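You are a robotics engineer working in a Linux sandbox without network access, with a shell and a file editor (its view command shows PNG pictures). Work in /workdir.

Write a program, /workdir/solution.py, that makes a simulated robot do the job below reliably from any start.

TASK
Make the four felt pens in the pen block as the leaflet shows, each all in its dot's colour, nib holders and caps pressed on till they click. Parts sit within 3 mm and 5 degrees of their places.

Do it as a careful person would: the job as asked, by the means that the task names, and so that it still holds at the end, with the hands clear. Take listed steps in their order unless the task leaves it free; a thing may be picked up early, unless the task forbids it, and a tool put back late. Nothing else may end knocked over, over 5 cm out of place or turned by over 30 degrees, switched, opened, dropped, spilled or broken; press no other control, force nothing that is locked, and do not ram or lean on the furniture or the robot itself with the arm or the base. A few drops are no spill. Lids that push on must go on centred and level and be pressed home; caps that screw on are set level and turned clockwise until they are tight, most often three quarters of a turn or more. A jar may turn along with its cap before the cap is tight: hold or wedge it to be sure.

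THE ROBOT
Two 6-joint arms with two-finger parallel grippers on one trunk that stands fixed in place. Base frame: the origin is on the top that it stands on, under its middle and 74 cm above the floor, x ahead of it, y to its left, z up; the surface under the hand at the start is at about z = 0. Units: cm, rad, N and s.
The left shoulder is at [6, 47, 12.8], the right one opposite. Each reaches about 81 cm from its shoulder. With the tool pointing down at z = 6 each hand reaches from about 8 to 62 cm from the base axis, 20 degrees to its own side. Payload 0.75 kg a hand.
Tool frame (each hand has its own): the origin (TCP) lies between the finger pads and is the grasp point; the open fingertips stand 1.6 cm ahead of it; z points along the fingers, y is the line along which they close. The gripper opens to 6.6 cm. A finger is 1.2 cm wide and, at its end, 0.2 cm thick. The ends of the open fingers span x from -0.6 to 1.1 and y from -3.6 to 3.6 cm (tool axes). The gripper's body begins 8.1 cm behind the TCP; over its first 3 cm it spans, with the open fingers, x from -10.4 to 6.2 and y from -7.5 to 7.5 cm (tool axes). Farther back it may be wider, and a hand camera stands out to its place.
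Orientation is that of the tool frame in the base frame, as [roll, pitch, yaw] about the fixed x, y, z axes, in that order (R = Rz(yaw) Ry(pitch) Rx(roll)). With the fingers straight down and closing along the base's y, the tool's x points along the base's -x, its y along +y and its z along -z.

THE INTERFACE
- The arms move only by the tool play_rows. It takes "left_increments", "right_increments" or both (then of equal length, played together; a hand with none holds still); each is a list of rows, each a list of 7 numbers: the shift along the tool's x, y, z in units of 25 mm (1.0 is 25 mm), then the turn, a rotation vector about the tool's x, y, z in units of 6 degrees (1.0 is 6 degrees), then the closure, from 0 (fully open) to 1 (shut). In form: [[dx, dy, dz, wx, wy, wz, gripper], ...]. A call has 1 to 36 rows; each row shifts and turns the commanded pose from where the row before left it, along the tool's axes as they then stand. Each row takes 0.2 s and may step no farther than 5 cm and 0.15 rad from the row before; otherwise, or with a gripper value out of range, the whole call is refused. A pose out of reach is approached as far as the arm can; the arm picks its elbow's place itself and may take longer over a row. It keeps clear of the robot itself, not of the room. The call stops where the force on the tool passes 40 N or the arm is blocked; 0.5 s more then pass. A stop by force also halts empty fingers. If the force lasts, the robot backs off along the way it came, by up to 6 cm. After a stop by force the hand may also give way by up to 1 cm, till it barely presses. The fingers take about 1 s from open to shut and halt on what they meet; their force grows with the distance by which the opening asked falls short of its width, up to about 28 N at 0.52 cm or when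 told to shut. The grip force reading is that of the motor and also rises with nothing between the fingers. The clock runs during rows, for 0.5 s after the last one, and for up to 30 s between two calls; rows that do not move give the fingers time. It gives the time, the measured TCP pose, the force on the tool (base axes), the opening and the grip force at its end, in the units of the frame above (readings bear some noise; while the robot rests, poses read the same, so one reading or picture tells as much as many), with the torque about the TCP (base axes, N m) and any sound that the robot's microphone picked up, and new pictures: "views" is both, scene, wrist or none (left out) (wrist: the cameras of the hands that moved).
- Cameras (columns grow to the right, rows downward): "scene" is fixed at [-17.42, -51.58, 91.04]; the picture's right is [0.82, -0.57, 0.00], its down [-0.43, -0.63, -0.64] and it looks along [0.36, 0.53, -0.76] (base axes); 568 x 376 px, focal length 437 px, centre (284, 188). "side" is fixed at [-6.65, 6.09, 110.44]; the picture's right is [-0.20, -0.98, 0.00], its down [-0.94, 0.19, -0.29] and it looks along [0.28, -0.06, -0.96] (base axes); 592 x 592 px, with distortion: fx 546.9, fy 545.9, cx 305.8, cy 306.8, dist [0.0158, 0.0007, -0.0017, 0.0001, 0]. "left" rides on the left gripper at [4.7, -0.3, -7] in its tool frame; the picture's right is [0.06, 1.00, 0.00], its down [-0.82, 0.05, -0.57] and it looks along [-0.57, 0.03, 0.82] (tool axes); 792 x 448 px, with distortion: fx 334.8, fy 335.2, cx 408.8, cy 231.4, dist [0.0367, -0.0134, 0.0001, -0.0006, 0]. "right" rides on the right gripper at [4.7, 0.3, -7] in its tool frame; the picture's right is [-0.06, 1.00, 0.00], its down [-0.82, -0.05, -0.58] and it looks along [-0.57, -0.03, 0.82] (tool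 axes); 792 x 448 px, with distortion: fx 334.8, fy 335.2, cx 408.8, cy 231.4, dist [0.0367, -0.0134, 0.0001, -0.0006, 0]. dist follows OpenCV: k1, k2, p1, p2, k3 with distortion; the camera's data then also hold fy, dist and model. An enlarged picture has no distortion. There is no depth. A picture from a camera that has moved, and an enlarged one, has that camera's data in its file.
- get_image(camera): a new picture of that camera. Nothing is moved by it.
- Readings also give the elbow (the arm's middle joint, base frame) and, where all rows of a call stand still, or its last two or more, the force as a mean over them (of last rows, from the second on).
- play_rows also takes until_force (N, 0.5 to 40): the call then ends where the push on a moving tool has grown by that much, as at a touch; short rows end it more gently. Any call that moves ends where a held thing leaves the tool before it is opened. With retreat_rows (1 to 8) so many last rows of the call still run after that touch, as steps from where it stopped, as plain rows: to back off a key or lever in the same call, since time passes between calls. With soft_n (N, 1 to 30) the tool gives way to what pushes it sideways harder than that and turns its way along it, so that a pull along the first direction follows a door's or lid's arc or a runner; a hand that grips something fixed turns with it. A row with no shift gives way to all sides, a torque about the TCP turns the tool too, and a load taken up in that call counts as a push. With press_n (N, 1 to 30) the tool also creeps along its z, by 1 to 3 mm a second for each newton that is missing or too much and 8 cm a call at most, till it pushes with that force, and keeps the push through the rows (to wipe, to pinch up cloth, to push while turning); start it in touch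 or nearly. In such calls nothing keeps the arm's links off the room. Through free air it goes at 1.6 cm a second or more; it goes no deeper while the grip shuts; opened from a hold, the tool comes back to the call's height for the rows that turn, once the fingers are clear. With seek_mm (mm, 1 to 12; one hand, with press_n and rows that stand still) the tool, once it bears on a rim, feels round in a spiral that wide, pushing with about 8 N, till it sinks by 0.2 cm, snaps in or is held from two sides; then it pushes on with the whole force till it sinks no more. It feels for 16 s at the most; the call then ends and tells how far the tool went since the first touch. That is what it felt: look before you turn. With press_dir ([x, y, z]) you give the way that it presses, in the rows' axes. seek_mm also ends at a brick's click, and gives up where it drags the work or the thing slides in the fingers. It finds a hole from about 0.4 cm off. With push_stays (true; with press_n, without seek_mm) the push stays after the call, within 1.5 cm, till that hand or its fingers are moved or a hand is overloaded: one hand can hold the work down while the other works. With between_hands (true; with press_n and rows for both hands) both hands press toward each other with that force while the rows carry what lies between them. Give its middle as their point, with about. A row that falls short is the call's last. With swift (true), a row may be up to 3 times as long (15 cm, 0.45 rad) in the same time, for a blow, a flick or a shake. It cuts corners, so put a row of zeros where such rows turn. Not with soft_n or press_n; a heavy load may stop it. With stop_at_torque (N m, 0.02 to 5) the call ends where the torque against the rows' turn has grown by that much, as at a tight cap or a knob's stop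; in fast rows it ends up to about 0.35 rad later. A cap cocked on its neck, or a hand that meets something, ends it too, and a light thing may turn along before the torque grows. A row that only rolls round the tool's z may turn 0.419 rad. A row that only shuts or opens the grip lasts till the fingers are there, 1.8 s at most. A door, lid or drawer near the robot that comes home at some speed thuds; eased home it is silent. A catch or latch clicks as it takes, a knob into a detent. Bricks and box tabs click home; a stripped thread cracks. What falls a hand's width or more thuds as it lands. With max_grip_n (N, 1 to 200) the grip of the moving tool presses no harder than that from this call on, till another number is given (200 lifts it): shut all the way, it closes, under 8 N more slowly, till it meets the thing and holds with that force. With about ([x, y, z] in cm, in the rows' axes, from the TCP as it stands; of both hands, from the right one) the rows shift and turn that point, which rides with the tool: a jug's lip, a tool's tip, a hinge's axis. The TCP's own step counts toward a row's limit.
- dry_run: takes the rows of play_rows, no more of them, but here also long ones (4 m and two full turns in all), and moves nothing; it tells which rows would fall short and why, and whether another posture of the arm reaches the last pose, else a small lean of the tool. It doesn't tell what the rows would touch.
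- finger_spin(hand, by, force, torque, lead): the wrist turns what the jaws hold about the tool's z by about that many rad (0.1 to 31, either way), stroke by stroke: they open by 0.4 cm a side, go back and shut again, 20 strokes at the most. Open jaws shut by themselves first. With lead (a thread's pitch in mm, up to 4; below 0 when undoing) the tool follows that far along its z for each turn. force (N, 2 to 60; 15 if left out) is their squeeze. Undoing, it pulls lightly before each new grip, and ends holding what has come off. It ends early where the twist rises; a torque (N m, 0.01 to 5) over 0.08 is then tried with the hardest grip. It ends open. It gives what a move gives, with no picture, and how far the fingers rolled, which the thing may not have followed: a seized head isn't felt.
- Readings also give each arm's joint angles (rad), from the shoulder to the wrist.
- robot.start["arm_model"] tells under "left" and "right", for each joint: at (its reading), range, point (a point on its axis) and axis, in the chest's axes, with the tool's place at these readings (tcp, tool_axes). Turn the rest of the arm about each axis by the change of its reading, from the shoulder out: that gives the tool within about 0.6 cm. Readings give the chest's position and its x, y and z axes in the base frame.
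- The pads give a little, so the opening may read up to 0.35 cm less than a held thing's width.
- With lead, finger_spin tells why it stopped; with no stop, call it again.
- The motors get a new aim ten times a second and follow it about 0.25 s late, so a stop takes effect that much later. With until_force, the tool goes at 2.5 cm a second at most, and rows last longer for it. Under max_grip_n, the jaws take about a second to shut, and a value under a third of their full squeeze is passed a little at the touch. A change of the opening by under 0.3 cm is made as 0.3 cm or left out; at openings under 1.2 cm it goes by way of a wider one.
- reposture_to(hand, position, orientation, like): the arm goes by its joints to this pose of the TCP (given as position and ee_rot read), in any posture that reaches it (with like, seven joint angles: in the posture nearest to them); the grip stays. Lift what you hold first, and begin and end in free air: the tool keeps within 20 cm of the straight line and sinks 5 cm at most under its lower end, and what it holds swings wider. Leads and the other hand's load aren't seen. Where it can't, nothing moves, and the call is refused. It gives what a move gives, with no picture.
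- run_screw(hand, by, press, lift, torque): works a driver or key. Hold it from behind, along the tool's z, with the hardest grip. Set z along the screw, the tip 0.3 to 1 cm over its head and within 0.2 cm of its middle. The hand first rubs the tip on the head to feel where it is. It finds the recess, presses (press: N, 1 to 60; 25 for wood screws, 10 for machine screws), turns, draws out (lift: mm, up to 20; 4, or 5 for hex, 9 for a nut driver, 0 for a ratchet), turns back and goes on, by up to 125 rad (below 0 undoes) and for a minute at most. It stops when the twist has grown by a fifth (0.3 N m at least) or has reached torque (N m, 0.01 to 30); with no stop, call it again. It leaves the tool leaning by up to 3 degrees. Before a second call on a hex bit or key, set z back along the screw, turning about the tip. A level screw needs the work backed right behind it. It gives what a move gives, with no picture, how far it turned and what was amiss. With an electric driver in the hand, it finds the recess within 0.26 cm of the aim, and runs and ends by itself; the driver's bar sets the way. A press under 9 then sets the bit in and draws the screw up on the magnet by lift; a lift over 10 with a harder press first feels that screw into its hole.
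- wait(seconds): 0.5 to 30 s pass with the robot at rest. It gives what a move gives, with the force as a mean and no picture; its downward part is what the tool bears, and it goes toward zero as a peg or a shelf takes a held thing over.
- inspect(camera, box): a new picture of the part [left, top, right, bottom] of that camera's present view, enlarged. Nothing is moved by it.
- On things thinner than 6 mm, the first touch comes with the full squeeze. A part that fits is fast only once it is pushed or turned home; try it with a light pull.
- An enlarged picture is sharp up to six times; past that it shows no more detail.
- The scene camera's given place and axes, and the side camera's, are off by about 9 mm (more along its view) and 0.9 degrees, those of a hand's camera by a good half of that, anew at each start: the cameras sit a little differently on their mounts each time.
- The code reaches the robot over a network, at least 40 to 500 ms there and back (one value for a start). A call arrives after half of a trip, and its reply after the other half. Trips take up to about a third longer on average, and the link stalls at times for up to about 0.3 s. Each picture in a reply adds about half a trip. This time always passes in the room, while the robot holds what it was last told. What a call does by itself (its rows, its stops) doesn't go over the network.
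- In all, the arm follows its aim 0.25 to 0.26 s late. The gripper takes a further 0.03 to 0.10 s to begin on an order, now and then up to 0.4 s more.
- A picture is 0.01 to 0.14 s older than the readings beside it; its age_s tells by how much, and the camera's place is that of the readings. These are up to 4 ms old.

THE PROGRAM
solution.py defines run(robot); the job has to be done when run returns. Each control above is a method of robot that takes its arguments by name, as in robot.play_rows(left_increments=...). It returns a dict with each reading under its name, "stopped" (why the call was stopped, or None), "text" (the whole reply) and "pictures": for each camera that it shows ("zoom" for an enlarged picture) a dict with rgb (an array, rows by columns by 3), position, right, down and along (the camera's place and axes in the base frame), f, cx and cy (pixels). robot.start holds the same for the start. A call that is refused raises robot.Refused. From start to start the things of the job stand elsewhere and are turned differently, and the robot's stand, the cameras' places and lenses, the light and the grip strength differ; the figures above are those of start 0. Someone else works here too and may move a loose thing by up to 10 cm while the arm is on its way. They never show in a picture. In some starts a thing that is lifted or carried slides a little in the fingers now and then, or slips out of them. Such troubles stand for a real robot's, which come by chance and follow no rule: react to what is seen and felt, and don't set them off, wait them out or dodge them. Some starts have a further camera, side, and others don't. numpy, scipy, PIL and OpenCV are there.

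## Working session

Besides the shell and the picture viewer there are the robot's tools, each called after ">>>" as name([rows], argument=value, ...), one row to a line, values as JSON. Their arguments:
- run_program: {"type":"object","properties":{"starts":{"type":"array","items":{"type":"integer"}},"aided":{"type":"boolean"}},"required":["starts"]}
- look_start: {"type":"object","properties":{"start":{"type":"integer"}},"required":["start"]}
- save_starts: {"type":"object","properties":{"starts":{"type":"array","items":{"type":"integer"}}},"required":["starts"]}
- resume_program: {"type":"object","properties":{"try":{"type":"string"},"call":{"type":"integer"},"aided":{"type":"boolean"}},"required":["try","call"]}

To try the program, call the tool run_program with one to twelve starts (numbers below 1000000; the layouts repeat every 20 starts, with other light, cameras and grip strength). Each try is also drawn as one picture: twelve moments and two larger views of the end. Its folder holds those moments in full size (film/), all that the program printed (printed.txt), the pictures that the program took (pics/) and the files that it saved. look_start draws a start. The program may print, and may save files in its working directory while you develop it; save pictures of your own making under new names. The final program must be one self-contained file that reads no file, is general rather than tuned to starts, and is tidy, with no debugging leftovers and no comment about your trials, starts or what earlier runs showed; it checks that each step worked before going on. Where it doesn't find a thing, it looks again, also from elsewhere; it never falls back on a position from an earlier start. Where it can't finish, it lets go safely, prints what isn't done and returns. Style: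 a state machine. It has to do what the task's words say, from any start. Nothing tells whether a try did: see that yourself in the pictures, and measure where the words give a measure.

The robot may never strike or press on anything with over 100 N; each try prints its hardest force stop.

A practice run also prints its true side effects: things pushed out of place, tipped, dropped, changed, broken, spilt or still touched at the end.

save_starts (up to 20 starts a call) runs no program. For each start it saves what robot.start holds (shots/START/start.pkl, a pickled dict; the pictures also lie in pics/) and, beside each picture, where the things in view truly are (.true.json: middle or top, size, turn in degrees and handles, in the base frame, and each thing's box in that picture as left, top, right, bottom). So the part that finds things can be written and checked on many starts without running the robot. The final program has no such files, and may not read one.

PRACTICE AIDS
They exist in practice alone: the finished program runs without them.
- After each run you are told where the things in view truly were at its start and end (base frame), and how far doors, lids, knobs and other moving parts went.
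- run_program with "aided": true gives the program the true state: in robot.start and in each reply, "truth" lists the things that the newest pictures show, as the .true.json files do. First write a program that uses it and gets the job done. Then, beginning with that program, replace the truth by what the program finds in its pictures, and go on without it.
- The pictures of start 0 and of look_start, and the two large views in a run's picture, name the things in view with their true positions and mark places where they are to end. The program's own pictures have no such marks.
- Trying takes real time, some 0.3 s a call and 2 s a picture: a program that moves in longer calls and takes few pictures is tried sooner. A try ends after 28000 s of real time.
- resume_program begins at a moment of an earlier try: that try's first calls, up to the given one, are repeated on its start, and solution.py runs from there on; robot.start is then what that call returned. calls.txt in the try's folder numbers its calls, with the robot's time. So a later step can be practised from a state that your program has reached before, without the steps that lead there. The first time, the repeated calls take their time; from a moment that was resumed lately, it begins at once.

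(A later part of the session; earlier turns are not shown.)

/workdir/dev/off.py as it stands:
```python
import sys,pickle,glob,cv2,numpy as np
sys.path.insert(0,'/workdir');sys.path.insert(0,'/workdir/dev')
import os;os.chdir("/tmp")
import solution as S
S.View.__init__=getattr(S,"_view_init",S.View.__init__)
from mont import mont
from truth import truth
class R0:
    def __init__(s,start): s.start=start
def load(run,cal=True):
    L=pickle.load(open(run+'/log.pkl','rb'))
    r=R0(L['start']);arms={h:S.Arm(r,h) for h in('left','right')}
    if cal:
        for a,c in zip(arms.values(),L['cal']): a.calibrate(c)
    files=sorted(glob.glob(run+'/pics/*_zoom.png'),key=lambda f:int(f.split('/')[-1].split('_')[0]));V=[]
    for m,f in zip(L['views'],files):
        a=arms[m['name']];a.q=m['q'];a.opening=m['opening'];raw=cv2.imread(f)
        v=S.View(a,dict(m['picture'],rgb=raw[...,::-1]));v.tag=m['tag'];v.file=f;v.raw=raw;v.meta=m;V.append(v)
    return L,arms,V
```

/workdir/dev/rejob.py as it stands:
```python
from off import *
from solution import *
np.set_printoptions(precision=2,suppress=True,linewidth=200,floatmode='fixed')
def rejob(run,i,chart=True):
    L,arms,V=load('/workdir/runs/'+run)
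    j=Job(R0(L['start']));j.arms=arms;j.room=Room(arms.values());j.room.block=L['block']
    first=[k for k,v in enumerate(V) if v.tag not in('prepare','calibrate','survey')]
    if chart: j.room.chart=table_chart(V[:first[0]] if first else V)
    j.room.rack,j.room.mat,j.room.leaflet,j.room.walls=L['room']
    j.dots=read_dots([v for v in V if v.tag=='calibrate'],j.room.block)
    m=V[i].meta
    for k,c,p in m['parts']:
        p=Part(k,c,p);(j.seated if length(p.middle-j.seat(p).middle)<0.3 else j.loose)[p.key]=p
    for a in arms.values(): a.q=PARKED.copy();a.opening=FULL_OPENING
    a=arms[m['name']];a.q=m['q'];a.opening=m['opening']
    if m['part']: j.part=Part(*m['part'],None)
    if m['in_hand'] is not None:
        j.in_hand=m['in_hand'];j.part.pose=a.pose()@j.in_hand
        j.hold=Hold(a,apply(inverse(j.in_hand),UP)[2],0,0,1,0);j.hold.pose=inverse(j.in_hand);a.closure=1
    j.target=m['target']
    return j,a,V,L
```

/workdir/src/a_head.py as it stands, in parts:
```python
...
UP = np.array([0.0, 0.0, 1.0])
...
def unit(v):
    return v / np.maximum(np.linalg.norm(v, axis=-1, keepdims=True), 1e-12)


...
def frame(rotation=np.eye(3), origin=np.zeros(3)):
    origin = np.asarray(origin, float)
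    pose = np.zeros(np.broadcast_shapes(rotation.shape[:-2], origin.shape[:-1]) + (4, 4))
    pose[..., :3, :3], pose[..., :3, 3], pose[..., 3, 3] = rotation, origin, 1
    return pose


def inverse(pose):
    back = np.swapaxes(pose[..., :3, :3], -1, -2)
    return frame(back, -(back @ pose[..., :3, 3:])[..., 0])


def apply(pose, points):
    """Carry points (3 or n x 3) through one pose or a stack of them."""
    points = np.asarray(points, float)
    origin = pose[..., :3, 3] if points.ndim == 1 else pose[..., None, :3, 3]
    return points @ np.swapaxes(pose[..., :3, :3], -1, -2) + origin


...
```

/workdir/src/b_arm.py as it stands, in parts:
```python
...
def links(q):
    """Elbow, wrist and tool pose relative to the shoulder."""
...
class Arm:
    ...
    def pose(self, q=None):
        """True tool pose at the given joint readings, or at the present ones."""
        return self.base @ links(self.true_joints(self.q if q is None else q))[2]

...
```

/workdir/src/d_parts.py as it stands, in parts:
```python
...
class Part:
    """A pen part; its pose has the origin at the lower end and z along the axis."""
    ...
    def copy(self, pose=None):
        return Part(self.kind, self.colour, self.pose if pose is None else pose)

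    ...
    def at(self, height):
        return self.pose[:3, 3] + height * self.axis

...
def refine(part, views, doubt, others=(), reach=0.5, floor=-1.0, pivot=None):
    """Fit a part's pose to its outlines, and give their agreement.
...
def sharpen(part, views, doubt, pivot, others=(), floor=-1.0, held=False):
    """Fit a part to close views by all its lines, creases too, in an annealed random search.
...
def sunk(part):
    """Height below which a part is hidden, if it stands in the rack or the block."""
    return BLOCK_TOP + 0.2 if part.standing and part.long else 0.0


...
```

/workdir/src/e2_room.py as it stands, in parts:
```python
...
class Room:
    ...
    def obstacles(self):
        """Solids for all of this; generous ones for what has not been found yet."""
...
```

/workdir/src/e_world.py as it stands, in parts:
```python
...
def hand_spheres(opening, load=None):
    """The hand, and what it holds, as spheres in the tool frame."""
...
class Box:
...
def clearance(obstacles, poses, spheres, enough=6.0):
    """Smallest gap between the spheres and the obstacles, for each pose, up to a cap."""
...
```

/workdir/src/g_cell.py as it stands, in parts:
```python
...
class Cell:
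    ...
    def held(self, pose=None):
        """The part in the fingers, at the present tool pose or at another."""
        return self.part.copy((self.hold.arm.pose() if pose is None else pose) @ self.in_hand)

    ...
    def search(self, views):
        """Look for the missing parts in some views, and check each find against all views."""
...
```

>>> run_program(starts=[20,21,22,23])

```text
start 20: the program ran to its end; ended at 926 s after 558 calls; force stops 0; side effects: none; picture: runs/015_start20/film.png
truly, at the start (base frame, cm): red pen barrel middle [30.2, 34.3, 5.3], turned -82.0 degrees; red ink core middle [22.6, 38.3, 5.7], turned -82.0 degrees; yellow pen barrel middle [28.8, 44.2, 5.3], turned -82.0 degrees; yellow ink core middle [23.9, 28.4, 5.7], turned -82.0 degrees; green pen barrel middle [30.9, 29.4, 5.3], turned -82.0 degrees; green ink core middle [21.9, 43.3, 5.7], turned -82.0 degrees; blue pen barrel middle [29.5, 39.3, 5.3], turned -82.0 degrees; blue ink core middle [23.3, 33.4, 5.7], turned -82.0 degrees; red nib holder middle [35.1, -10.6, 0.9], turned 151.0 degrees; red jumbo cap middle [15.3, -13.4, 1.1], turned 97.0 degrees; yellow nib holder middle [23.8, -22.9, 1.6], turned 100.0 degrees; yellow jumbo cap middle [32.6, -33.9, 1.8], turned 0.0 degrees; green nib holder middle [23.5, -30.5, 3.1], turned -90.0 degrees; green jumbo cap middle [30.5, -25.5, 2.8], turned -90.0 degrees; blue nib holder middle [33.6, 10.3, 0.8], turned 147.0 degrees; blue jumbo cap middle [37.6, -18.1, 1.1], turned 57.0 degrees
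truly, at the end (base frame, cm): red pen barrel middle [27.3, 11.8, 5.5], turned 14.0 degrees; red ink core middle [27.3, 11.8, 6.3], turned -45.0 degrees; yellow pen barrel middle [27.4, 7.0, 5.5], turned -3.0 degrees; yellow ink core middle [27.3, 6.9, 6.3], turned -33.0 degrees; green pen barrel middle [27.4, 2.1, 5.5], turned 54.0 degrees; green ink core middle [27.4, 2.2, 6.3], turned -31.0 degrees; blue pen barrel middle [27.3, -2.7, 5.5], turned -14.0 degrees; blue ink core middle [27.3, -2.6, 6.3], turned -8.0 degrees; red nib holder middle [27.3, 11.8, 11.3], turned 53.0 degrees; red jumbo cap middle [27.3, 11.8, 12.6], turned -72.0 degrees; yellow nib holder middle [27.4, 6.9, 11.3], turned 104.0 degrees; yellow jumbo cap middle [27.4, 6.9, 12.6], turned -103.0 degrees; green nib holder middle [27.4, 2.1, 11.3], turned 169.0 degrees; green jumbo cap middle [27.4, 2.1, 12.6], turned 169.0 degrees; blue nib holder middle [27.3, -2.7, 11.2], turned -24.0 degrees; blue jumbo cap middle [27.3, -2.7, 12.6], turned -39.0 degrees
All four pens are made.

start 21: the program ran to its end; ended at 1340 s after 709 calls; force stops 0; side effects: none; picture: runs/015_start21/film.png
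truly, at the start (base frame, cm): red pen barrel middle [30.7, 30.0, 5.3], turned -86.0 degrees; red ink core middle [23.3, 34.5, 5.7], turned -86.0 degrees; yellow pen barrel middle [29.9, 40.0, 5.3], turned -86.0 degrees; yellow ink core middle [24.1, 24.5, 5.7], turned -86.0 degrees; green pen barrel middle [31.0, 25.1, 5.3], turned -86.0 degrees; green ink core middle [22.9, 39.5, 5.7], turned -86.0 degrees; blue pen barrel middle [30.3, 35.0, 5.3], turned -86.0 degrees; blue ink core middle [23.7, 29.5, 5.7], turned -86.0 degrees; red nib holder middle [25.7, -20.6, 0.8], turned -68.0 degrees; red jumbo cap middle [29.1, -23.3, 1.8], turned -90.0 degrees; yellow nib holder middle [24.8, -30.1, 3.1], turned -91.0 degrees; yellow jumbo cap middle [31.8, -35.2, 2.8], turned -91.0 degrees; green nib holder middle [24.8, -35.1, 3.1], turned -91.0 degrees; green jumbo cap middle [31.5, -27.2, 1.8], turned 39.0 degrees; blue nib holder middle [36.2, -44.7, 0.8], turned 16.0 degrees; blue jumbo cap middle [27.7, -42.9, 1.8], turned 111.0 degrees
truly, at the end (base frame, cm): red pen barrel middle [27.4, 6.8, 5.5], turned 15.0 degrees; red ink core middle [27.4, 6.7, 6.3], turned 127.0 degrees; yellow pen barrel middle [27.4, 1.9, 5.5], turned 4.0 degrees; yellow ink core middle [27.3, 1.9, 6.3], turned 9.0 degrees; green pen barrel middle [27.4, -2.9, 5.5], turned 66.0 degrees; green ink core middle [27.4, -2.8, 6.3], turned -25.0 degrees; blue pen barrel middle [27.4, -7.7, 5.5], turned 67.0 degrees; blue ink core middle [27.4, -7.8, 6.3], turned 98.0 degrees; red nib holder middle [27.4, 6.8, 11.3], turned 56.0 degrees; red jumbo cap middle [27.4, 6.8, 12.6], turned -54.0 degrees; yellow nib holder middle [27.4, 1.9, 11.3], turned 159.0 degrees; yellow jumbo cap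 middle [31.3, -35.0, 2.8], turned -90.0 degrees; green nib holder middle [27.4, -2.9, 11.3], turned 169.0 degrees; green jumbo cap middle [27.4, -2.9, 12.6], turned -103.0 degrees; blue nib holder middle [27.4, -7.7, 11.3], turned -26.0 degrees; blue jumbo cap middle [27.4, -7.7, 12.6], turned -66.0 degrees
Setback: the yellow cap is not to be seen.
Setback: the yellow cap is not to be seen.
Setback: the yellow cap is not to be seen.
Setback: the yellow cap is not to be seen.
Not done: yellow cap

start 22: the program ran to its end; ended at 1683 s after 945 calls; force stops 3, the hardest at 48 N; side effects: none; picture: runs/015_start22/film.png
truly, at the start (base frame, cm): red pen barrel middle [29.9, 28.5, 5.3], turned -91.0 degrees; red ink core middle [23.0, 33.6, 5.7], turned -91.0 degrees; yellow pen barrel middle [30.0, 38.5, 5.3], turned -91.0 degrees; yellow ink core middle [22.8, 23.6, 5.7], turned -91.0 degrees; green pen barrel middle [29.8, 23.5, 5.3], turned -91.0 degrees; green ink core middle [23.0, 38.6, 5.7], turned -91.0 degrees; blue pen barrel middle [30.0, 33.5, 5.3], turned -91.0 degrees; blue ink core middle [22.9, 28.6, 5.7], turned -91.0 degrees; red nib holder middle [17.0, -20.2, 0.8], turned -5.0 degrees; red jumbo cap middle [40.8, -41.2, 1.1], turned 64.0 degrees; yellow nib holder middle [23.5, -30.5, 3.1], turned -90.0 degrees; yellow jumbo cap middle [30.5, -35.5, 2.8], turned -90.0 degrees; green nib holder middle [26.3, -37.8, 1.6], turned 76.0 degrees; green jumbo cap middle [30.5, -30.5, 2.8], turned -90.0 degrees; blue nib holder middle [30.0, -42.3, 1.6], turned -156.0 degrees; blue jumbo cap middle [37.2, -16.6, 1.1], turned 55.0 degrees
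truly, at the end (base frame, cm): red pen barrel middle [27.4, 6.7, 5.5], turned 15.0 degrees; red ink core middle [27.4, 6.8, 6.3], turned -47.0 degrees; yellow pen barrel middle [27.4, 1.9, 5.5], turned -1.0 degrees; yellow ink core middle [27.5, 2.0, 6.3], turned 125.0 degrees; green pen barrel middle [27.4, -2.8, 5.5], turned 50.0 degrees; green ink core middle [27.4, -2.8, 6.3], turned -36.0 degrees; blue pen barrel middle [27.4, -7.7, 5.5], turned 96.0 degrees; blue ink core middle [27.4, -7.7, 6.3], turned 109.0 degrees; red nib holder middle [27.4, 6.7, 11.3], turned 22.0 degrees; red jumbo cap middle [27.4, 6.7, 12.6], turned -82.0 degrees; yellow nib holder middle [27.4, 1.9, 11.3], turned -127.0 degrees; yellow jumbo cap middle [27.4, 1.9, 12.6], turned -169.0 degrees; green nib holder middle [27.4, -2.9, 11.3], turned -5.0 degrees; green jumbo cap middle [27.4, -2.9, 12.6], turned 142.0 degrees; blue nib holder middle [27.4, -7.7, 11.3], turned -145.0 degrees; blue jumbo cap middle [27.4, -7.7, 12.6], turned -51.0 degrees
Setback: the right arm stopped: stopped in row 4 (right hand): the force on the tool passed its limit at 40 N (the readings are from after the stop); the commanded pose is now the measured one.
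Setback: the right arm stopped: stopped in row 3 (right hand): the force on the tool passed its limit at 48 N (the readings are from after the stop); the commanded pose is now the measured one.
Setback: the blue barrel is not where it was.
Setback: the blue barrel is not where it was.
Setback: the right arm stopped: stopped in row 17 (right hand): the force on the tool passed its limit at 40 N (the readings are from after the stop); the commanded pose is now the measured one.
Setback: the blue holder is not where it was.
Setback: the right arm stopped: stopped in row 6 (right hand): the held thing left the tool; the commanded pose is now the measured one.
Setback: the blue core is not to be seen.
Setback: the red cap is not in the fingers.
All four pens are made.

start 23: the program ran to its end; ended at 1119 s after 541 calls; force stops 0; side effects: none; picture: runs/015_start23/film.png
truly, at the start (base frame, cm): red pen barrel middle [29.7, 35.5, 5.3], turned -83.0 degrees; red ink core middle [22.1, 39.6, 5.7], turned -83.0 degrees; yellow pen barrel middle [28.5, 45.4, 5.3], turned -83.0 degrees; yellow ink core middle [23.3, 29.7, 5.7], turned -83.0 degrees; green pen barrel middle [30.3, 30.5, 5.3], turned -83.0 degrees; green ink core middle [21.6, 44.6, 5.7], turned -83.0 degrees; blue pen barrel middle [29.1, 40.5, 5.3], turned -83.0 degrees; blue ink core middle [22.7, 34.7, 5.7], turned -83.0 degrees; red nib holder middle [28.9, -40.3, 0.8], turned -56.0 degrees; red jumbo cap middle [33.7, -10.5, 1.1], turned 155.0 degrees; yellow nib holder middle [23.5, -25.5, 3.1], turned -90.0 degrees; yellow jumbo cap middle [30.5, -30.5, 2.8], turned -90.0 degrees; green nib holder middle [23.5, -30.5, 3.1], turned -90.0 degrees; green jumbo cap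 middle [27.2, -24.8, 1.9], turned 159.0 degrees; blue nib holder middle [37.8, -17.8, 0.9], turned -135.0 degrees; blue jumbo cap middle [41.1, -36.3, 1.1], turned -17.0 degrees
truly, at the end (base frame, cm): red pen barrel middle [27.4, 11.7, 5.5], turned 10.0 degrees; red ink core middle [27.3, 11.7, 6.3], turned 11.0 degrees; yellow pen barrel middle [27.5, 6.9, 5.5], turned -10.0 degrees; yellow ink core middle [27.5, 6.9, 6.3], turned 49.0 degrees; green pen barrel middle [27.4, 2.1, 5.5], turned 47.0 degrees; green ink core middle [27.4, 2.1, 6.3], turned 77.0 degrees; blue pen barrel middle [27.4, -2.6, 5.5], turned -165.0 degrees; blue ink core middle [27.4, -2.7, 6.3], turned -21.0 degrees; red nib holder middle [27.4, 11.7, 11.3], turned 90.0 degrees; red jumbo cap middle [27.4, 11.7, 12.6], turned -60.0 degrees; yellow nib holder middle [27.5, 6.9, 11.3], turned -177.0 degrees; yellow jumbo cap middle [27.5, 6.9, 12.6], turned 150.0 degrees; green nib holder middle [27.4, 2.1, 11.3], turned 160.0 degrees; green jumbo cap middle [27.4, 2.1, 12.6], turned -75.0 degrees; blue nib holder middle [27.4, -2.6, 11.3], turned -19.0 degrees; blue jumbo cap middle [27.4, -2.7, 12.6], turned -100.0 degrees
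All four pens are made.
```

View /workdir/runs/015_start20/film.png

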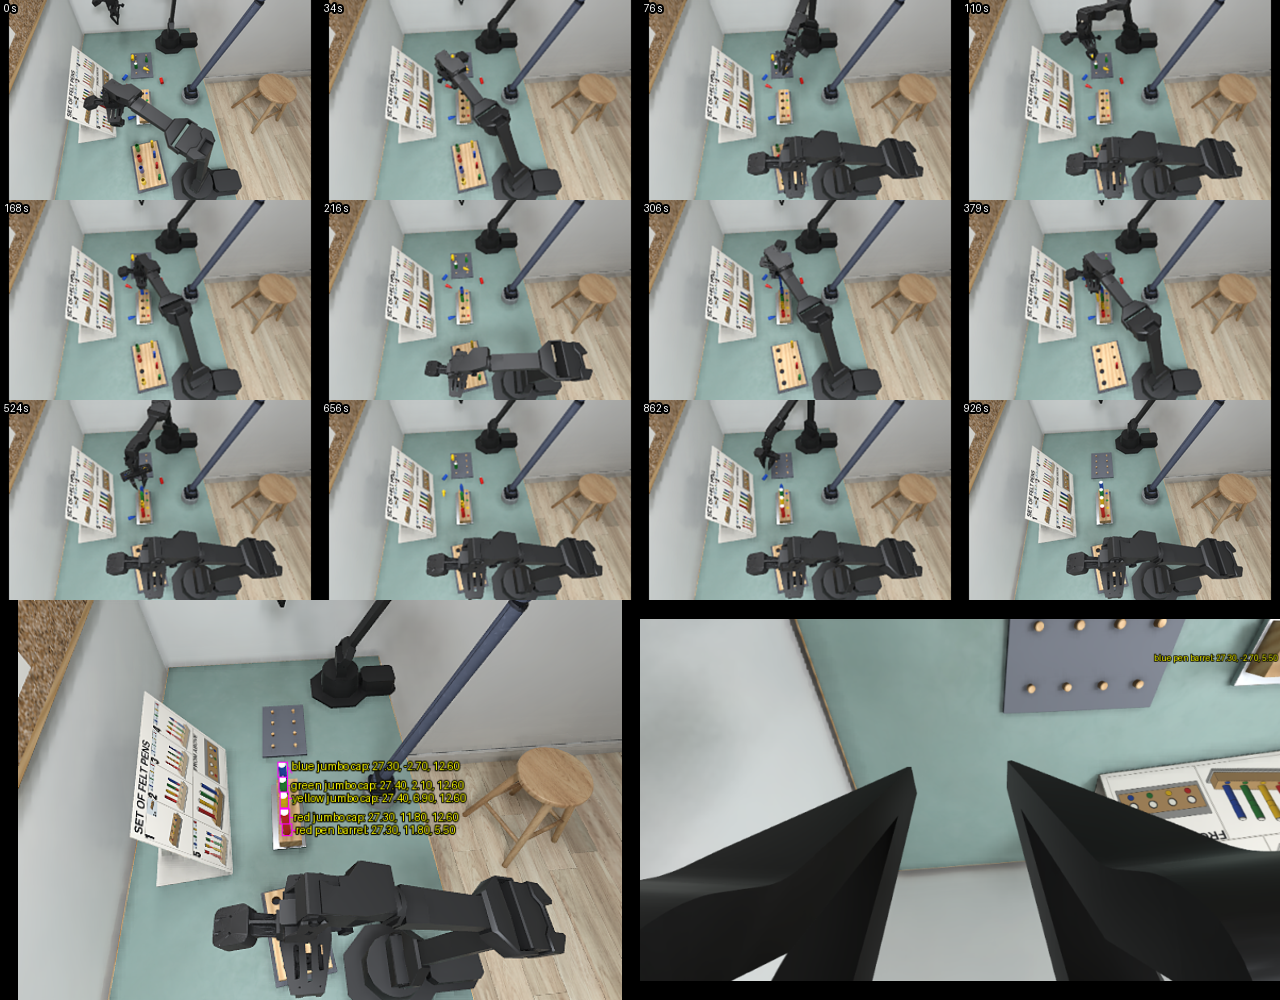

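```bash
cd /workdir; grep -n -A200 "pick .* holder" runs/015_start22/notes.txt | cut -c1-130 | grep -v lookouts | cut -d- -f2- | head -230
```

```text
102:v86 == pick red holder cpu 44 right lean 55 roll 3 h 1.1
v88 pick 0.74 0.75 [-0.13  0.13  0.05] [ 0.50 -0.84 -0.20]
v88 SETBACK the right arm stopped: stopped in row 4 (right hand): the force on the tool passed its limit at 40 N (the readings
v88 == recover red holder cpu 45 
v88 == survey  cpu 45 
v99 review red barrel 0.99 [-0.08 -0.03  0.07]
v99 review red core 1.00 [-0.12  0.00  0.06]
v99 review red holder 0.76 [-0.10 -0.00 -1.61]
v99 review yellow barrel 0.77 [ 0.02 -0.10  0.09]
v99 review yellow core 1.00 [ 0.03 -0.10  0.13]
v99 review yellow holder 0.46 [-0.01 -0.03 -1.53]
v99 review green barrel 0.89 [-0.09 -0.01  0.11]
v99 review green core 0.96 [-0.11  0.08  0.10]
v99 review green holder 0.58 [-0.14  0.06 -1.46]
v99 review blue barrel 0.90 [ 0.19  0.23 -0.19]
v99 review blue core 1.00 [0.00 0.13 0.05]
v99 review blue holder 0.56 [-0.47 -0.17 -0.73]
v111 found [('cap', 'yellow'), ('cap', 'green')] [26.35 31.21  0.00] [ 28.05 -36.64   0.03] [45.60 -5.04 -0.01] (np.float64(67
v111 ways [6.5]
121:v111 == pick red holder cpu 56 right lean 65 roll 3 h 1.5
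v113 pick 0.91 0.61 [-0.05  0.01 -0.21] [ 0.50 -0.84 -0.19]
v113 SETBACK the right arm stopped: stopped in row 3 (right hand): the force on the tool passed its limit at 48 N (the reading
v113 == recover red holder cpu 57 
v113 == survey  cpu 57 
v124 review red barrel 0.96 [-0.07 -0.03  0.11]
v124 review red core 1.00 [-0.09 -0.00  0.06]
v124 review red holder 0.80 [-0.15 -0.01 -1.57]
v124 review yellow barrel 0.78 [ 0.01 -0.14  0.09]
v124 review yellow core 1.00 [ 0.04 -0.12  0.08]
v124 review yellow holder 0.48 [-0.01 -0.08 -1.52]
v124 review green barrel 0.89 [-0.08 -0.06  0.08]
v124 review green core 1.00 [-0.16  0.03  0.08]
v124 review green holder 0.65 [-0.13  0.01 -1.52]
v124 review blue barrel 0.77 [ 0.05  0.10 -0.13]
v124 review blue core 1.00 [-0.02  0.02  0.13]
v124 review blue holder 0.61 [-0.37 -0.18 -0.83]
v136 found [('cap', 'yellow'), ('cap', 'green')] [26.60 31.46  0.00] [ 28.00 -36.14   0.03] [45.60 -5.04 -0.01] (np.float64(67
v136 ways [7.3, 3.8]
140:v136 == pick yellow holder cpu 70 right lean 45 roll 3 h 0.8
v138 pick 0.60 0.76 [-0.05  0.15  0.07] [-0.26  0.95 -0.18]
v138 settled [-0.08 -0.02  0.10] -1.70
v139 held 0.77 1 [ 0.00 -0.00 -0.00 -0.01  0.00]
v140 held 0.78 1 [-0.00  0.00  0.01  0.00  0.00]
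v140 pen 0.56 [ 0.02 -0.10 -0.01] [ 0.00 -0.01  1.00]
v141 held 0.77 1 [-0.01 -0.01  0.02 -0.00  0.00]
v141 poke 10.15 [-0.04 -0.00  0.28] [-0.17 -0.07 -0.86] 2.00
v141 poke 8.90 [ 0.09 -0.03  0.47] [-0.00  0.17 -0.25] 5.60
v141 seat [0.03 0.15 0.48] 7.80 0
v141 press 4 [0.05 0.01 0.36] 9.20 0
v141 press 8 [-0.04  0.14  0.32] 11.50 0
v141 press 12 [0.07 0.05 0.26] 13.70 0
v141 heard: snap
v141 press 16 [-0.01  0.08 -0.10] 16.10 1
v142 check 0.63 [-0.01  0.11 -0.15] [ 0.00 -0.00  1.00]
v142 ways [13.0, 5.9]
158:v142 == pick green holder cpu 73 right lean 45 roll 3 h 0.8
v144 pick 0.71 0.69 [0.09 0.29 0.32] [-0.65  0.74 -0.19]
v144 settled [-0.03  0.04  0.02] 1.30
v145 held 0.68 1 [ 0.14  0.01 -0.05 -0.00  0.04]
v146 held 0.69 1 [-0.00  0.00 -0.02 -0.00  0.00]
v146 pen 0.54 [-0.03  0.03 -0.14] [ 0.01 -0.00  1.00]
v147 held 0.67 1 [-0.01 -0.00 -0.01 -0.00  0.00]
v147 poke 10.15 [0.06 0.01 0.50] [ 0.04 -0.09 -0.83] 0.30
v147 poke 8.90 [ 0.00 -0.04  0.49] [ 0.05  0.04 -0.19] 7.00
v147 seat [-0.01  0.06  0.56] 8.20 0
v147 press 4 [0.04 0.10 0.49] 9.30 0
v147 press 8 [0.04 0.06 0.35] 13.00 0
v147 press 12 [ 0.07 -0.08  0.31] 13.50 0
v147 heard: snap
v147 press 16 [ 0.02 -0.06 -0.05] 15.70 1
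v148 check 0.82 [ 0.02 -0.05  0.03] [0.00 0.00 1.00]
v148 ways [inf, 1.3]
176:v148 == pick blue holder cpu 78 right lean 15 roll 3 h 1.1
v150 pick 0.94 0.56 [ 0.35  0.18 -0.83] [-0.01 -0.01  1.00]
v150 settled [ 0.18  0.07 -0.07] -2.90
v151 held 0.55 4 [-1.32 -0.10 -1.39 -0.03  0.11]
v152 held 0.51 4 [ 0.02 -0.00  0.28  0.00 -0.01]
v153 held 0.53 4 [-0.02  0.00 -0.01 -0.00 -0.00]
v153 pen 0.01 [-0.39 -0.00 -0.26] [-0.01 -0.01  1.00]
v153 SETBACK the blue barrel is not where it was
v153 == recover blue holder cpu 86 
v154 held 0.52 4 [ 0.00 -0.01 -0.08 -0.00 -0.01]
v155 held 0.52 4 [0.00 0.00 0.02 0.00 0.01]
v155 pen 0.01 [-0.33 -0.07 -0.27] [-0.00 -0.01  1.00]
v155 SETBACK the blue barrel is not where it was
v155 == recover blue holder cpu 90 
v155 == lay_down blue holder cpu 90 
v156 held 0.47 4 [0.01 0.00 0.08 0.00 0.00]
v156 SETBACK the right arm stopped: stopped in row 17 (right hand): the force on the tool passed its limit at 40 N (the readin
v156 == recover blue holder cpu 94 
v156 == lay_down blue holder cpu 94 
v157 held 0.41 4 [ 1.42  0.02  0.75  0.00 -0.08]
v157 ways [7.8, 2.6]
200:v157 == pick blue holder cpu 100 right lean 0 roll 0 h 1.5
v158 pick 0.31
v158 SETBACK the blue holder is not where it was
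v158 == recover blue holder cpu 100 
v158 == survey  cpu 100 
v169 review red barrel 0.98 [-0.07  0.01  0.08]
v169 review red core 1.00 [-0.09  0.04  0.05]
v169 review red holder 0.67 [-0.14  0.04 -1.49]
v169 review yellow barrel 0.79 [ 0.02 -0.00  0.13]
v169 review yellow holder 0.89 [ 0.06  0.09 -0.05]
v169 review yellow cap 0.08 [-0.42  0.23 -0.22]
v169 review green barrel 0.96 [-0.07 -0.02  0.59]
v169 review green holder 0.98 [-0.05  0.01 -0.03]
v169 review green cap 0.15 [-1.01 -0.29 -0.26]
v169 review blue barrel 0.00 [-0.44 -0.19 -0.27]
v181 found [('cap', 'yellow'), ('cap', 'green')] [26.35 31.71 -0.03] [ 28.00 -36.59   0.03] [45.85 -4.79  0.00] (np.float64(67
v181 ways [11.8, 7.5]
v181 == pick blue barrel cpu 114 right lean 90 roll 3 h 7.0
v183 pick 0.93 0.57 [-0.12 -0.21 -0.09] [0.00 1.00 0.03]
v183 settled [-0.08  0.05  0.09] -3.70
v183 SETBACK the right arm stopped: stopped in row 6 (right hand): the held thing left the tool; the commanded pose is now the
v183 == recover blue barrel cpu 115 
v183 == survey  cpu 115 
v194 review red barrel 0.95 [-0.08 -0.00  0.06]
v194 review red core 1.00 [-0.13 -0.00  0.08]
v194 review red holder 0.84 [-0.17 -0.04 -1.62]
v194 review yellow barrel 0.88 [-0.01 -0.05  0.45]
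v194 review yellow holder 0.93 [ 0.02  0.04 -0.07]
v194 review yellow cap 0.11 [-0.21  0.42 -0.29]
v194 review green barrel 0.92 [-0.09 -0.03  0.06]
v194 review green holder 0.96 [-0.01 -0.02 -0.05]
v194 review green cap 0.18 [-1.04 -0.29 -0.03]
v194 review blue barrel 0.00 [-0.47 -0.23 -0.31]
v206 found [('core', 'blue'), ('cap', 'yellow'), ('cap', 'green')] [26.35 31.46 -0.03] [ 28.00 -36.64   0.03] [45.85 -5.04 -0.
v206 ways [11.5, 7.4]
v206 == pick blue barrel cpu 129 right lean 90 roll 0 h 7.0
v208 pick 0.89 0.59 [-0.09  0.11 -0.01] [0.00 1.00 0.04]
v208 settled [-0.09 -0.10 -0.18] 4.00
v208 == lay_down blue barrel cpu 130 
v209 held 0.62 1 [-0.08  0.09 -0.02  0.01  0.00]
v209 ways [4.6]
v209 == pick blue barrel cpu 131 right lean 65 roll 3 h 7.0
v211 pick 0.90 0.63 [0.00 0.28 0.01] [ 0.01 -1.00  0.01]
v211 settled [-0.06  0.09  0.05] 6.20
v212 held 0.72 1 [-0.08 -0.01 -0.04 -0.00  0.00]
v213 held 0.71 1 [ 0.03 -0.00 -0.00  0.00 -0.00]
v213 hole 2 [ 0.00 -0.04 -0.07]
v214 held 0.71 1 [-0.02  0.01  0.02  0.00  0.00]
v214 poke 3.00 [-0.04  0.03  0.47] [-0.11  0.11 -0.78] 2.10
v214 seat 0.00 [-0.09  0.13  0.06] 1.80
v215 check 0.74 [-0.03  0.06 -0.14] [ 0.00 -0.00  1.00]
v215 ways []
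v215 SETBACK the blue core is not to be seen
v215 == recover blue core cpu 134 
v215 == survey  cpu 134 
v226 review red barrel 0.95 [-0.07 -0.05  0.04]
v226 review red core 1.00 [-0.13  0.02  0.08]
v226 review red holder 0.74 [-0.13 -0.05 -1.61]
v226 review yellow barrel 0.83 [-0.01 -0.08  0.38]
v226 review yellow holder 0.94 [ 0.00  0.01 -0.02]
v226 review yellow cap 0.10 [-0.38  0.34 -0.52]
v226 review green barrel 0.90 [-0.10 -0.07  0.54]
v226 review green holder 0.93 [-0.09 -0.01  0.00]
v226 review green cap 0.15 [-0.95 -0.32 -0.23]
v226 review blue barrel 0.62 [ 0.12  0.10 -0.14]
v226 review blue core 1.00 [-0.02  0.08 -0.00]
v226 review blue holder 0.85 [-0.38 -0.21 -0.88]
v229 found [] [26.60 31.21 -0.03] [ 28.00 -36.54   0.03] [45.60 -5.04  0.00] (np.float64(67.5), np.float64(-68.25))
v229 ways [inf, 6.9]
270:v229 == pick blue holder cpu 144 right lean 78 roll 3 h 1.1
v231 pick 0.87 0.66 [-0.06  0.01  0.21] [ 0.89  0.42 -0.20]
v231 settled [0.08 0.02 0.01] 1.90
v232 held 0.72 1 [-0.01  0.01 -0.18  0.00  0.07]
v233 held 0.74 1 [-0.01 -0.00 -0.00  0.00  0.00]
v233 pen 0.66 [-0.02 -0.04 -0.12] [-0.00  0.00  1.00]
v234 held 0.72 1 [-0.02 -0.00  0.01 -0.00  0.00]
v234 poke 10.15 [-0.01 -0.05  0.40] [ 0.03  0.00 -0.89] 3.00
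v234 poke 8.90 [0.01 0.00 0.36] [ 0.11  0.17 -0.30] 8.20
v234 seat [0.10 0.23 0.47] 8.80 0
v234 press 4 [-0.06  0.16  0.34] 11.20 0
v234 press 8 [-0.13  0.13  0.29] 13.20 0
v234 heard: snap
v234 press 12 [-0.00  0.09 -0.10] 11.00 1
v235 check 0.98 [ 0.02  0.05 -0.06] [ 0.01 -0.01  1.00]
v235 ways [inf, 6.1]
287:v235 == pick red holder cpu 152 right lean 105 roll 0 h 1.1
v237 pick 1.00 0.58 [-0.03  0.06 -0.16] [ 0.50 -0.84 -0.19]
v237 settled [ 0.02  0.08 -0.00] 2.90
v237 == lay_down red holder cpu 153 
v238 held 0.61 1 [-0.04 -0.02 -0.05 -0.01 -0.01]
v238 ways [2.8]
293:v238 == pick red holder cpu 154 left lean 45 roll 3 h 1.1
v240 pick 0.73 0.65 [ 0.01 -0.16 -0.03] [ 0.01  0.98 -0.19]
v240 settled [-0.03 -0.01  0.12] 2.40
v241 held 0.76 1 [ 0.02  0.03  0.06  0.02 -0.03]
v242 held 0.76 1 [-0.01 -0.00 -0.03 -0.00  0.01]
v242 pen 0.78 [ 0.02  0.04 -0.06] [0.01 0.01 1.00]
v243 held 0.75 1 [ 0.00  0.01 -0.01  0.00  0.00]
v243 poke 10.15 [ 0.07 -0.00  0.48] [-0.21  0.08 -1.08] 1.30
v243 poke 8.90 [-0.03 -0.00  0.33] [-0.11 -0.24 -0.31] 8.90
v243 seat [-0.04 -0.21  0.48] 5.70 0
v243 press 4 [-0.04 -0.14  0.35] 11.30 0
v243 press 8 [ 0.00 -0.14  0.25] 14.10 0
v243 heard: snap
v243 press 12 [ 0.00  0.02 -0.12] 16.00 1
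v244 check 0.79 [ 0.03 -0.04 -0.03] [0.01 0.00 1.00]
v244 ways [9.2, 1.5]
v244 == pick yellow cap cpu 159 right lean 15 roll 3 h 2.3
v246 pick 0.88 0.76 [0.03 0.02 0.16] [ 0.00 -0.00  1.00]
v246 settled [-0.00 -0.19 -0.06] -1.10
v247 held 0.69 1 [-0.02  0.01 -0.08  0.00  0.00]
v248 held 0.70 1 [0.01 0.01 0.03 0.00 0.00]
v248 pen 0.88 [ 0.05 -0.05 -0.03] [-0.00 -0.00  1.00]
v249 held 0.66 1 [-0.00 -0.01 -0.01 -0.00 -0.00]
v249 poke 12.58 [-0.11  0.02  0.38] [-0.12  0.05 -0.90] 2.80
v249 seat [-0.13  0.01  0.07] 3.10 0
v249 heard: snap
v249 press 4 [ 0.00  0.12 -0.09] 12.50 1
v250 check 0.89 [ 0.02  0.01 -0.11] [ 0.00 -0.01  1.00]
v250 ways [13.5, 1.3]
v250 == pick green cap cpu 163 right lean 15 roll 3 h 2.3
v252 pick 0.67 0.62 [0.07 0.15 0.15] [0.00 0.00 1.00]
v252 settled [-0.07  0.01  0.02] 3.20
v253 held 0.67 1 [-0.08  0.01  0.07 -0.00  0.01]
v254 held 0.67 1 [ 0.00 -0.01  0.01 -0.00 -0.00]
v254 pen 0.74 [-0.00 -0.07 -0.05] [ 0.00 -0.01  1.00]
v255 held 0.64 1 [ 0.00  0.01 -0.00  0.00 -0.00]
v255 poke 12.58 [-0.01  0.01  0.41] [-0.08 -0.06 -0.87] 2.90
v255 seat [-0.08 -0.01  0.09] 2.00 0
v255 press 4 [-0.08  0.10  0.04] 6.10 0
v255 heard: snap
v255 press 8 [-0.02  0.10 -0.10] 12.30 1
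v256 check 0.65 [ 0.07 -0.05 -0.17] [-0.02  0.03  1.00]
v256 ways [14.2, 3.7]
v256 == pick blue cap cpu 166 right lean 65 roll 3 h 2.3
v258 pick 0.92 0.61 [-0.01  0.11  0.09] [-0.57 -0.82 -0.01]
v258 settled [ 0.10 -0.02  0.00] 3.30
```

```bash
cd /workdir/dev; python3 ov.py 015_start22 87,88,112,113 0.75; cat > t19.py <<'EOF'
from rejob import *
j,a,V,L=rejob('015_start22',88)
print(L['room'],L['block'])
for m in L['moves']:
    if m['v'] in(88,89,113,114) and m['tag'] in('pick','recover'):
        p=a.pose(m['q']);print(m['v'],m['tag'],len(m['aims']),m['q'],p[:3,3],p[:3,2],re.findall('wrist_force: [^\n]*|torque: [^\n]*',m['text'])[2:],'stopped' in m['text'])
        ob=j.obstacles(a,j.loose['holder','red']);c=np.array([clearance([o],p[None],hand_spheres(3.0))[0] for o in ob]);print('   ',[(i,type(ob[i]).__name__,round(c[i],2)) for i in np.argsort(c)[:3]], 'elbow,wrist',*[apply(a.base,x) for x in links(m['q'])[:2]])
EOF
python3 t19.py
```

```text
(array([26.35, 31.46, -0.02]), array([ 28.00, -36.59,   0.03]), array([45.60, -5.04, -0.01]), (np.float64(67.5), np.float64(-68.25))) [27.35 -0.54  3.98  0.00]
88 pick 6 [ 0.56  0.02  2.53  1.17  0.96 -2.37] [ 18.23 -21.51   4.05] [-0.37  0.64 -0.68] ['wrist_force: [-0.4, -4.4, 25.9]', 'torque: [-2.38, -1.47, -0.1]'] False
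    [(np.int64(26), 'Part', np.float64(-0.63)), (np.int64(0), 'Box', np.float64(2.53)), (np.int64(14), 'Rod', np.float64(2.62))] elbow,wrist [ 11.63 -43.47  42.65] [ 25.79 -34.53  17.76]
89 pick 5 [ 0.62  0.04  2.53  1.24  0.93 -2.43] [ 17.47 -20.24   3.66] [-0.37  0.64 -0.67] ['wrist_force: [-1.7, 0.3, -3.6]', 'torque: [-0.02, -0.07, -0.14]'] True
    [(np.int64(26), 'Part', np.float64(0.23)), (np.int64(0), 'Box', np.float64(2.09)), (np.int64(14), 'Rod', np.float64(2.34))] elbow,wrist [ 11.93 -42.79  42.50] [ 25.03 -33.43  17.19]
113 pick 6 [ 0.70 -0.05  2.51  0.98  0.82 -2.07] [ 17.54 -21.47   3.51] [-0.31  0.50 -0.81] ['wrist_force: [0.7, 0.3, 1.2]', 'torque: [0.03, 0.04, 0.09]'] False
    [(np.int64(26), 'Part', np.float64(0.87)), (np.int64(0), 'Box', np.float64(1.89)), (np.int64(14), 'Rod', np.float64(4.01))] elbow,wrist [  9.49 -44.07  43.04] [ 23.95 -31.83  19.78]
114 pick 5 [ 0.75  0.02  2.51  1.05  0.76 -2.12] [ 17.15 -20.46   1.83] [-0.30  0.50 -0.81] ['wrist_force: [-2.9, -15.8, 18.3]', 'torque: [-0.12, -0.17, -0.05]'] False
    [(np.int64(0), 'Box', np.float64(0.2)), (np.int64(26), 'Part', np.float64(0.78)), (np.int64(14), 'Rod', np.float64(2.75))] elbow,wrist [ 10.87 -42.51  42.65] [ 23.55 -30.77  18.13]
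114 pick 3 [ 0.75  0.02  2.51  1.05  0.76 -2.11] [ 17.16 -20.42   1.83] [-0.30  0.50 -0.81] ['wrist_force: [-5.5, -23.9, 23.9]', 'torque: [-0.16, -0.12, -0.16]'] False
    [(np.int64(0), 'Box', np.float64(0.2)), (np.int64(26), 'Part', np.float64(0.81)), (np.int64(14), 'Rod', np.float64(2.76))] elbow,wrist [ 10.87 -42.50  42.65] [ 23.53 -30.74  18.13]
114 pick 3 [ 0.75  0.02  2.51  1.06  0.76 -2.12] [ 17.18 -20.36   1.85] [-0.30  0.50 -0.81] ['wrist_force: [-0.8, 0.1, 0.8]', 'torque: [-0.06, -0.1, -0.03]'] True
    [(np.int64(0), 'Box', np.float64(0.22)), (np.int64(26), 'Part', np.float64(0.84)), (np.int64(14), 'Rod', np.float64(2.76))] elbow,wrist [ 10.88 -42.49  42.65] [ 23.54 -30.72  18.13]
```

View /tmp/ov.png

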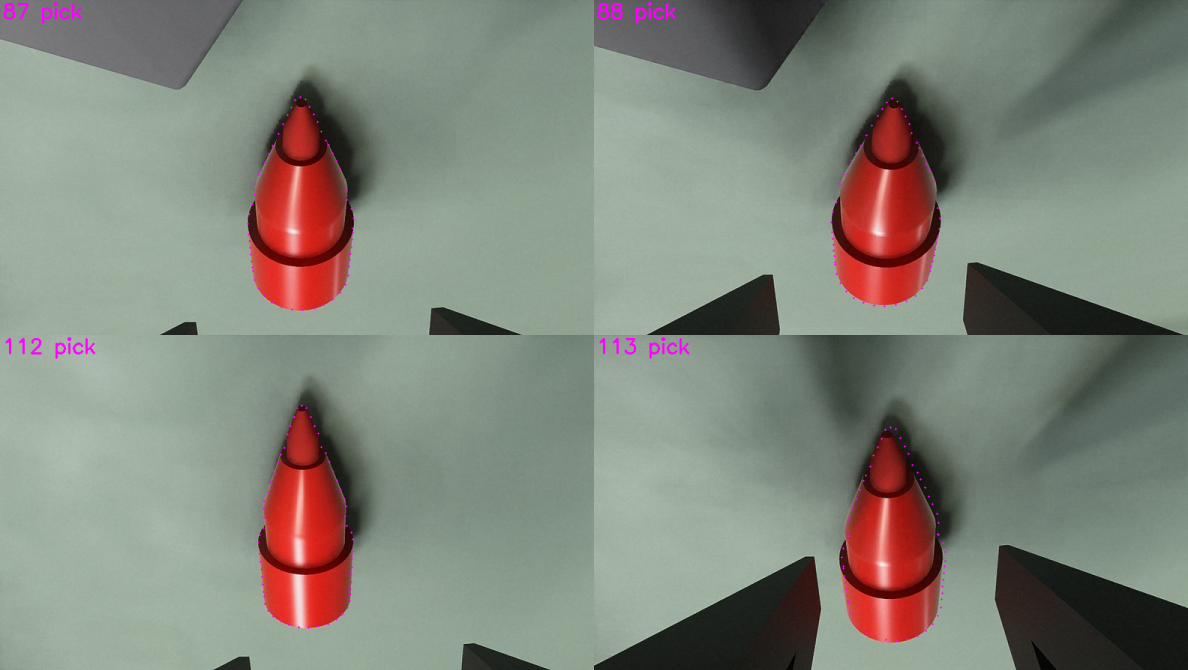

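```bash
cd /workdir/dev; cat > t20.py <<'EOF'
from rejob import *
SN=(0.15,0.03,0.15,0.015,0.05)
R={}
for run in sys.argv[1:]:
  L,arms,V=load('/workdir/runs/'+run)
  for i,v in enumerate(V[:-1]):
    if v.tag=='pick' and V[i+1].tag in('align','lay_down') and V[i-1].tag=='pick':
        key=v.meta['part'];parts=[Part(*p) for p in V[i-1].meta['parts']];part,=[p for p in parts if p.key==key]
        nx=V[i+1];ih=nx.meta['in_hand'];held=Part(*key,ih);h=apply(inverse(ih),UP)[2];sharpen(held,[nx],SN,h,held=True)
        mv=[m for m in L['moves'] if m['v']==i+1 and m['tag']=='pick']
        k=[n for n,m in enumerate(mv) if len(m['aims'])==1][0];tool=v.arm.pose(mv[k+1]['q']);tool0=v.arm.pose(mv[k]['q0'])
        z=part.axis;y=unit(tool[:3,1]-z*(tool[:3,1]@z));y=y*np.sign(ih[1,1]);part.pose=frame(np.c_[np.cross(y,z),y,z],part.at(0))
        doubt=np.array((0.4,0.4,0.3,0.02,0.02) if part.standing else (0.3,0.4,0.4,0.1,0.06))
        a=part.copy();refine(a,[V[i-1],v],doubt,parts,0.6,sunk(a))
        b=a.copy();s=sharpen(b,[V[i-1],v],0.6*doubt,h,parts,sunk(b))
        c=a.copy();s2=sharpen(c,[v],0.6*doubt,h,parts,sunk(b))
        e=lambda p:apply(inverse(tool0),p.at(h))-held.at(h)
        loads=[float(re.search(v.arm.name+'_wrist_force: \[([^\]]*)',m['text']).group(1).split(',')[2]) for m in mv[:k]]
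        R.setdefault(part.standing,[]).append([e(a),e(b),e(c)])
        if not part.long: print(run[-2:],i,str(part)[0]+part.kind[:3],int(part.standing),'%.2f %.2f'%(s,s2),e(b),e(c),'z %.2f %.2f'%(b.at(0)[2],c.at(0)[2]),'tip %.2f'%clearance([Box(frame(),[-50,-150,-9],[150,150,0])],tool0[None],hand_spheres(3.0))[0],loads)
for k,r in R.items(): print(k,len(r));print(np.c_[np.mean(r,0),np.std(r,0)])
EOF
python3 t20.py 015_start20 015_start21 > /tmp/a.txt & python3 t20.py 015_start22 015_start23 > /tmp/b.txt; wait; cat /tmp/a.txt /tmp/b.txt
```

```text
22 138 yhol 0 0.77 0.78 [-0.00 -0.01 -0.00] [-0.02 -0.01  0.00] z 2.03 2.04 tip 1.07 [-1.7]
22 144 ghol 0 0.69 0.68 [-0.09  0.05 -0.16] [-0.06  0.05 -0.20] z 1.98 1.98 tip 1.14 [2.2, 1.3]
22 150 bhol 1 0.48 0.58 [ 0.50  0.05 -0.02] [0.20 0.10 0.35] z 7.43 7.00 tip 6.00 [2.3, 0.3, -2.9]
22 231 bhol 0 0.65 0.68 [ 0.17  0.04 -0.12] [ 0.18  0.03 -0.13] z 1.13 1.14 tip 0.39 [1.9]
22 237 rhol 0 0.58 0.60 [-0.03  0.09  0.06] [ 0.00  0.08 -0.00] z 1.22 1.29 tip 0.36 [2.9]
22 240 rhol 0 0.65 0.75 [-0.03 -0.01  0.04] [-0.07 -0.01  0.09] z 1.35 1.36 tip 0.37 [2.7, 2.4]
22 246 ycap 1 0.77 0.76 [ 0.04 -0.16 -0.07] [ 0.02 -0.16 -0.06] z 0.62 0.59 tip 2.12 [0.9, 0.3, -1.1]
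22 252 gcap 1 0.64 0.63 [0.05 0.03 0.09] [0.03 0.02 0.11] z 0.58 0.55 tip 2.18 [1.3, -0.6, 3.2]
22 258 bcap 0 0.61 0.67 [ 0.07 -0.01  0.01] [ 0.02 -0.01  0.10] z 1.02 0.98 tip 0.24 [3.3]
22 277 rcap 0 0.66 0.68 [ 0.11  0.10 -0.00] [0.10 0.09 0.01] z 0.90 0.90 tip 0.32 [1.8]
23 76 yhol 1 0.65 0.73 [ 0.01  0.00 -0.02] [ 0.03  0.02 -0.04] z 0.89 0.92 tip 1.22 [1.6]
23 82 ghol 1 0.66 0.64 [ 0.02 -0.07 -0.02] [ 0.03 -0.07 -0.03] z 0.88 0.89 tip 1.27 [2.5, -2.3]
23 88 bhol 0 0.74 0.74 [0.04 0.10 0.10] [0.05 0.11 0.08] z 1.41 1.42 tip 0.39 [5.0, 7.2, 9.3]
23 94 rhol 0 0.57 0.61 [0.06 0.03 0.08] [0.05 0.00 0.09] z 1.37 1.36 tip 0.40 [10.2, 16.0, 1.4]
23 97 rhol 0 0.77 0.78 [ 0.06 -0.19  0.07] [ 0.05 -0.19  0.09] z 1.45 1.46 tip 0.50 [4.9, 6.9, 9.4]
23 103 rcap 0 0.63 0.66 [ 0.06  0.02 -0.03] [ 0.07  0.04 -0.08] z 1.18 1.20 tip 0.42 [2.1, 0.3, -2.8]
23 109 ycap 1 0.78 0.75 [ 0.02  0.05 -0.18] [ 0.02  0.05 -0.19] z 0.81 0.83 tip 2.45 [-0.1, -3.2]
23 115 gcap 0 0.63 0.63 [0.00 0.03 0.05] [0.00 0.03 0.04] z 1.91 1.91 tip 1.05 [3.8]
23 121 bcap 0 0.61 0.65 [ 0.02 -0.09  0.08] [ 0.04 -0.09  0.05] z 1.20 1.20 tip 0.43 [5.1, 3.0]
True 22
[[ 0.03 -0.00  0.02  0.13  0.06  0.11]
 [ 0.04 -0.00 -0.02  0.12  0.06  0.10]
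 [ 0.02  0.01  0.01  0.07  0.06  0.11]]
False 15
[[0.01 0.01 0.03 0.07 0.08 0.09]
 [0.03 0.01 0.02 0.06 0.08 0.07]
 [0.02 0.01 0.02 0.07 0.08 0.09]]/workdir/dev/t20.py:18: SyntaxWarning: invalid escape sequence '\['
  loads=[float(re.search(v.arm.name+'_wrist_force: \[([^\]]*)',m['text']).group(1).split(',')[2]) for m in mv[:k]]
/workdir/dev/t20.py:18: SyntaxWarning: invalid escape sequence '\['
  loads=[float(re.search(v.arm.name+'_wrist_force: \[([^\]]*)',m['text']).group(1).split(',')[2]) for m in mv[:k]]
```

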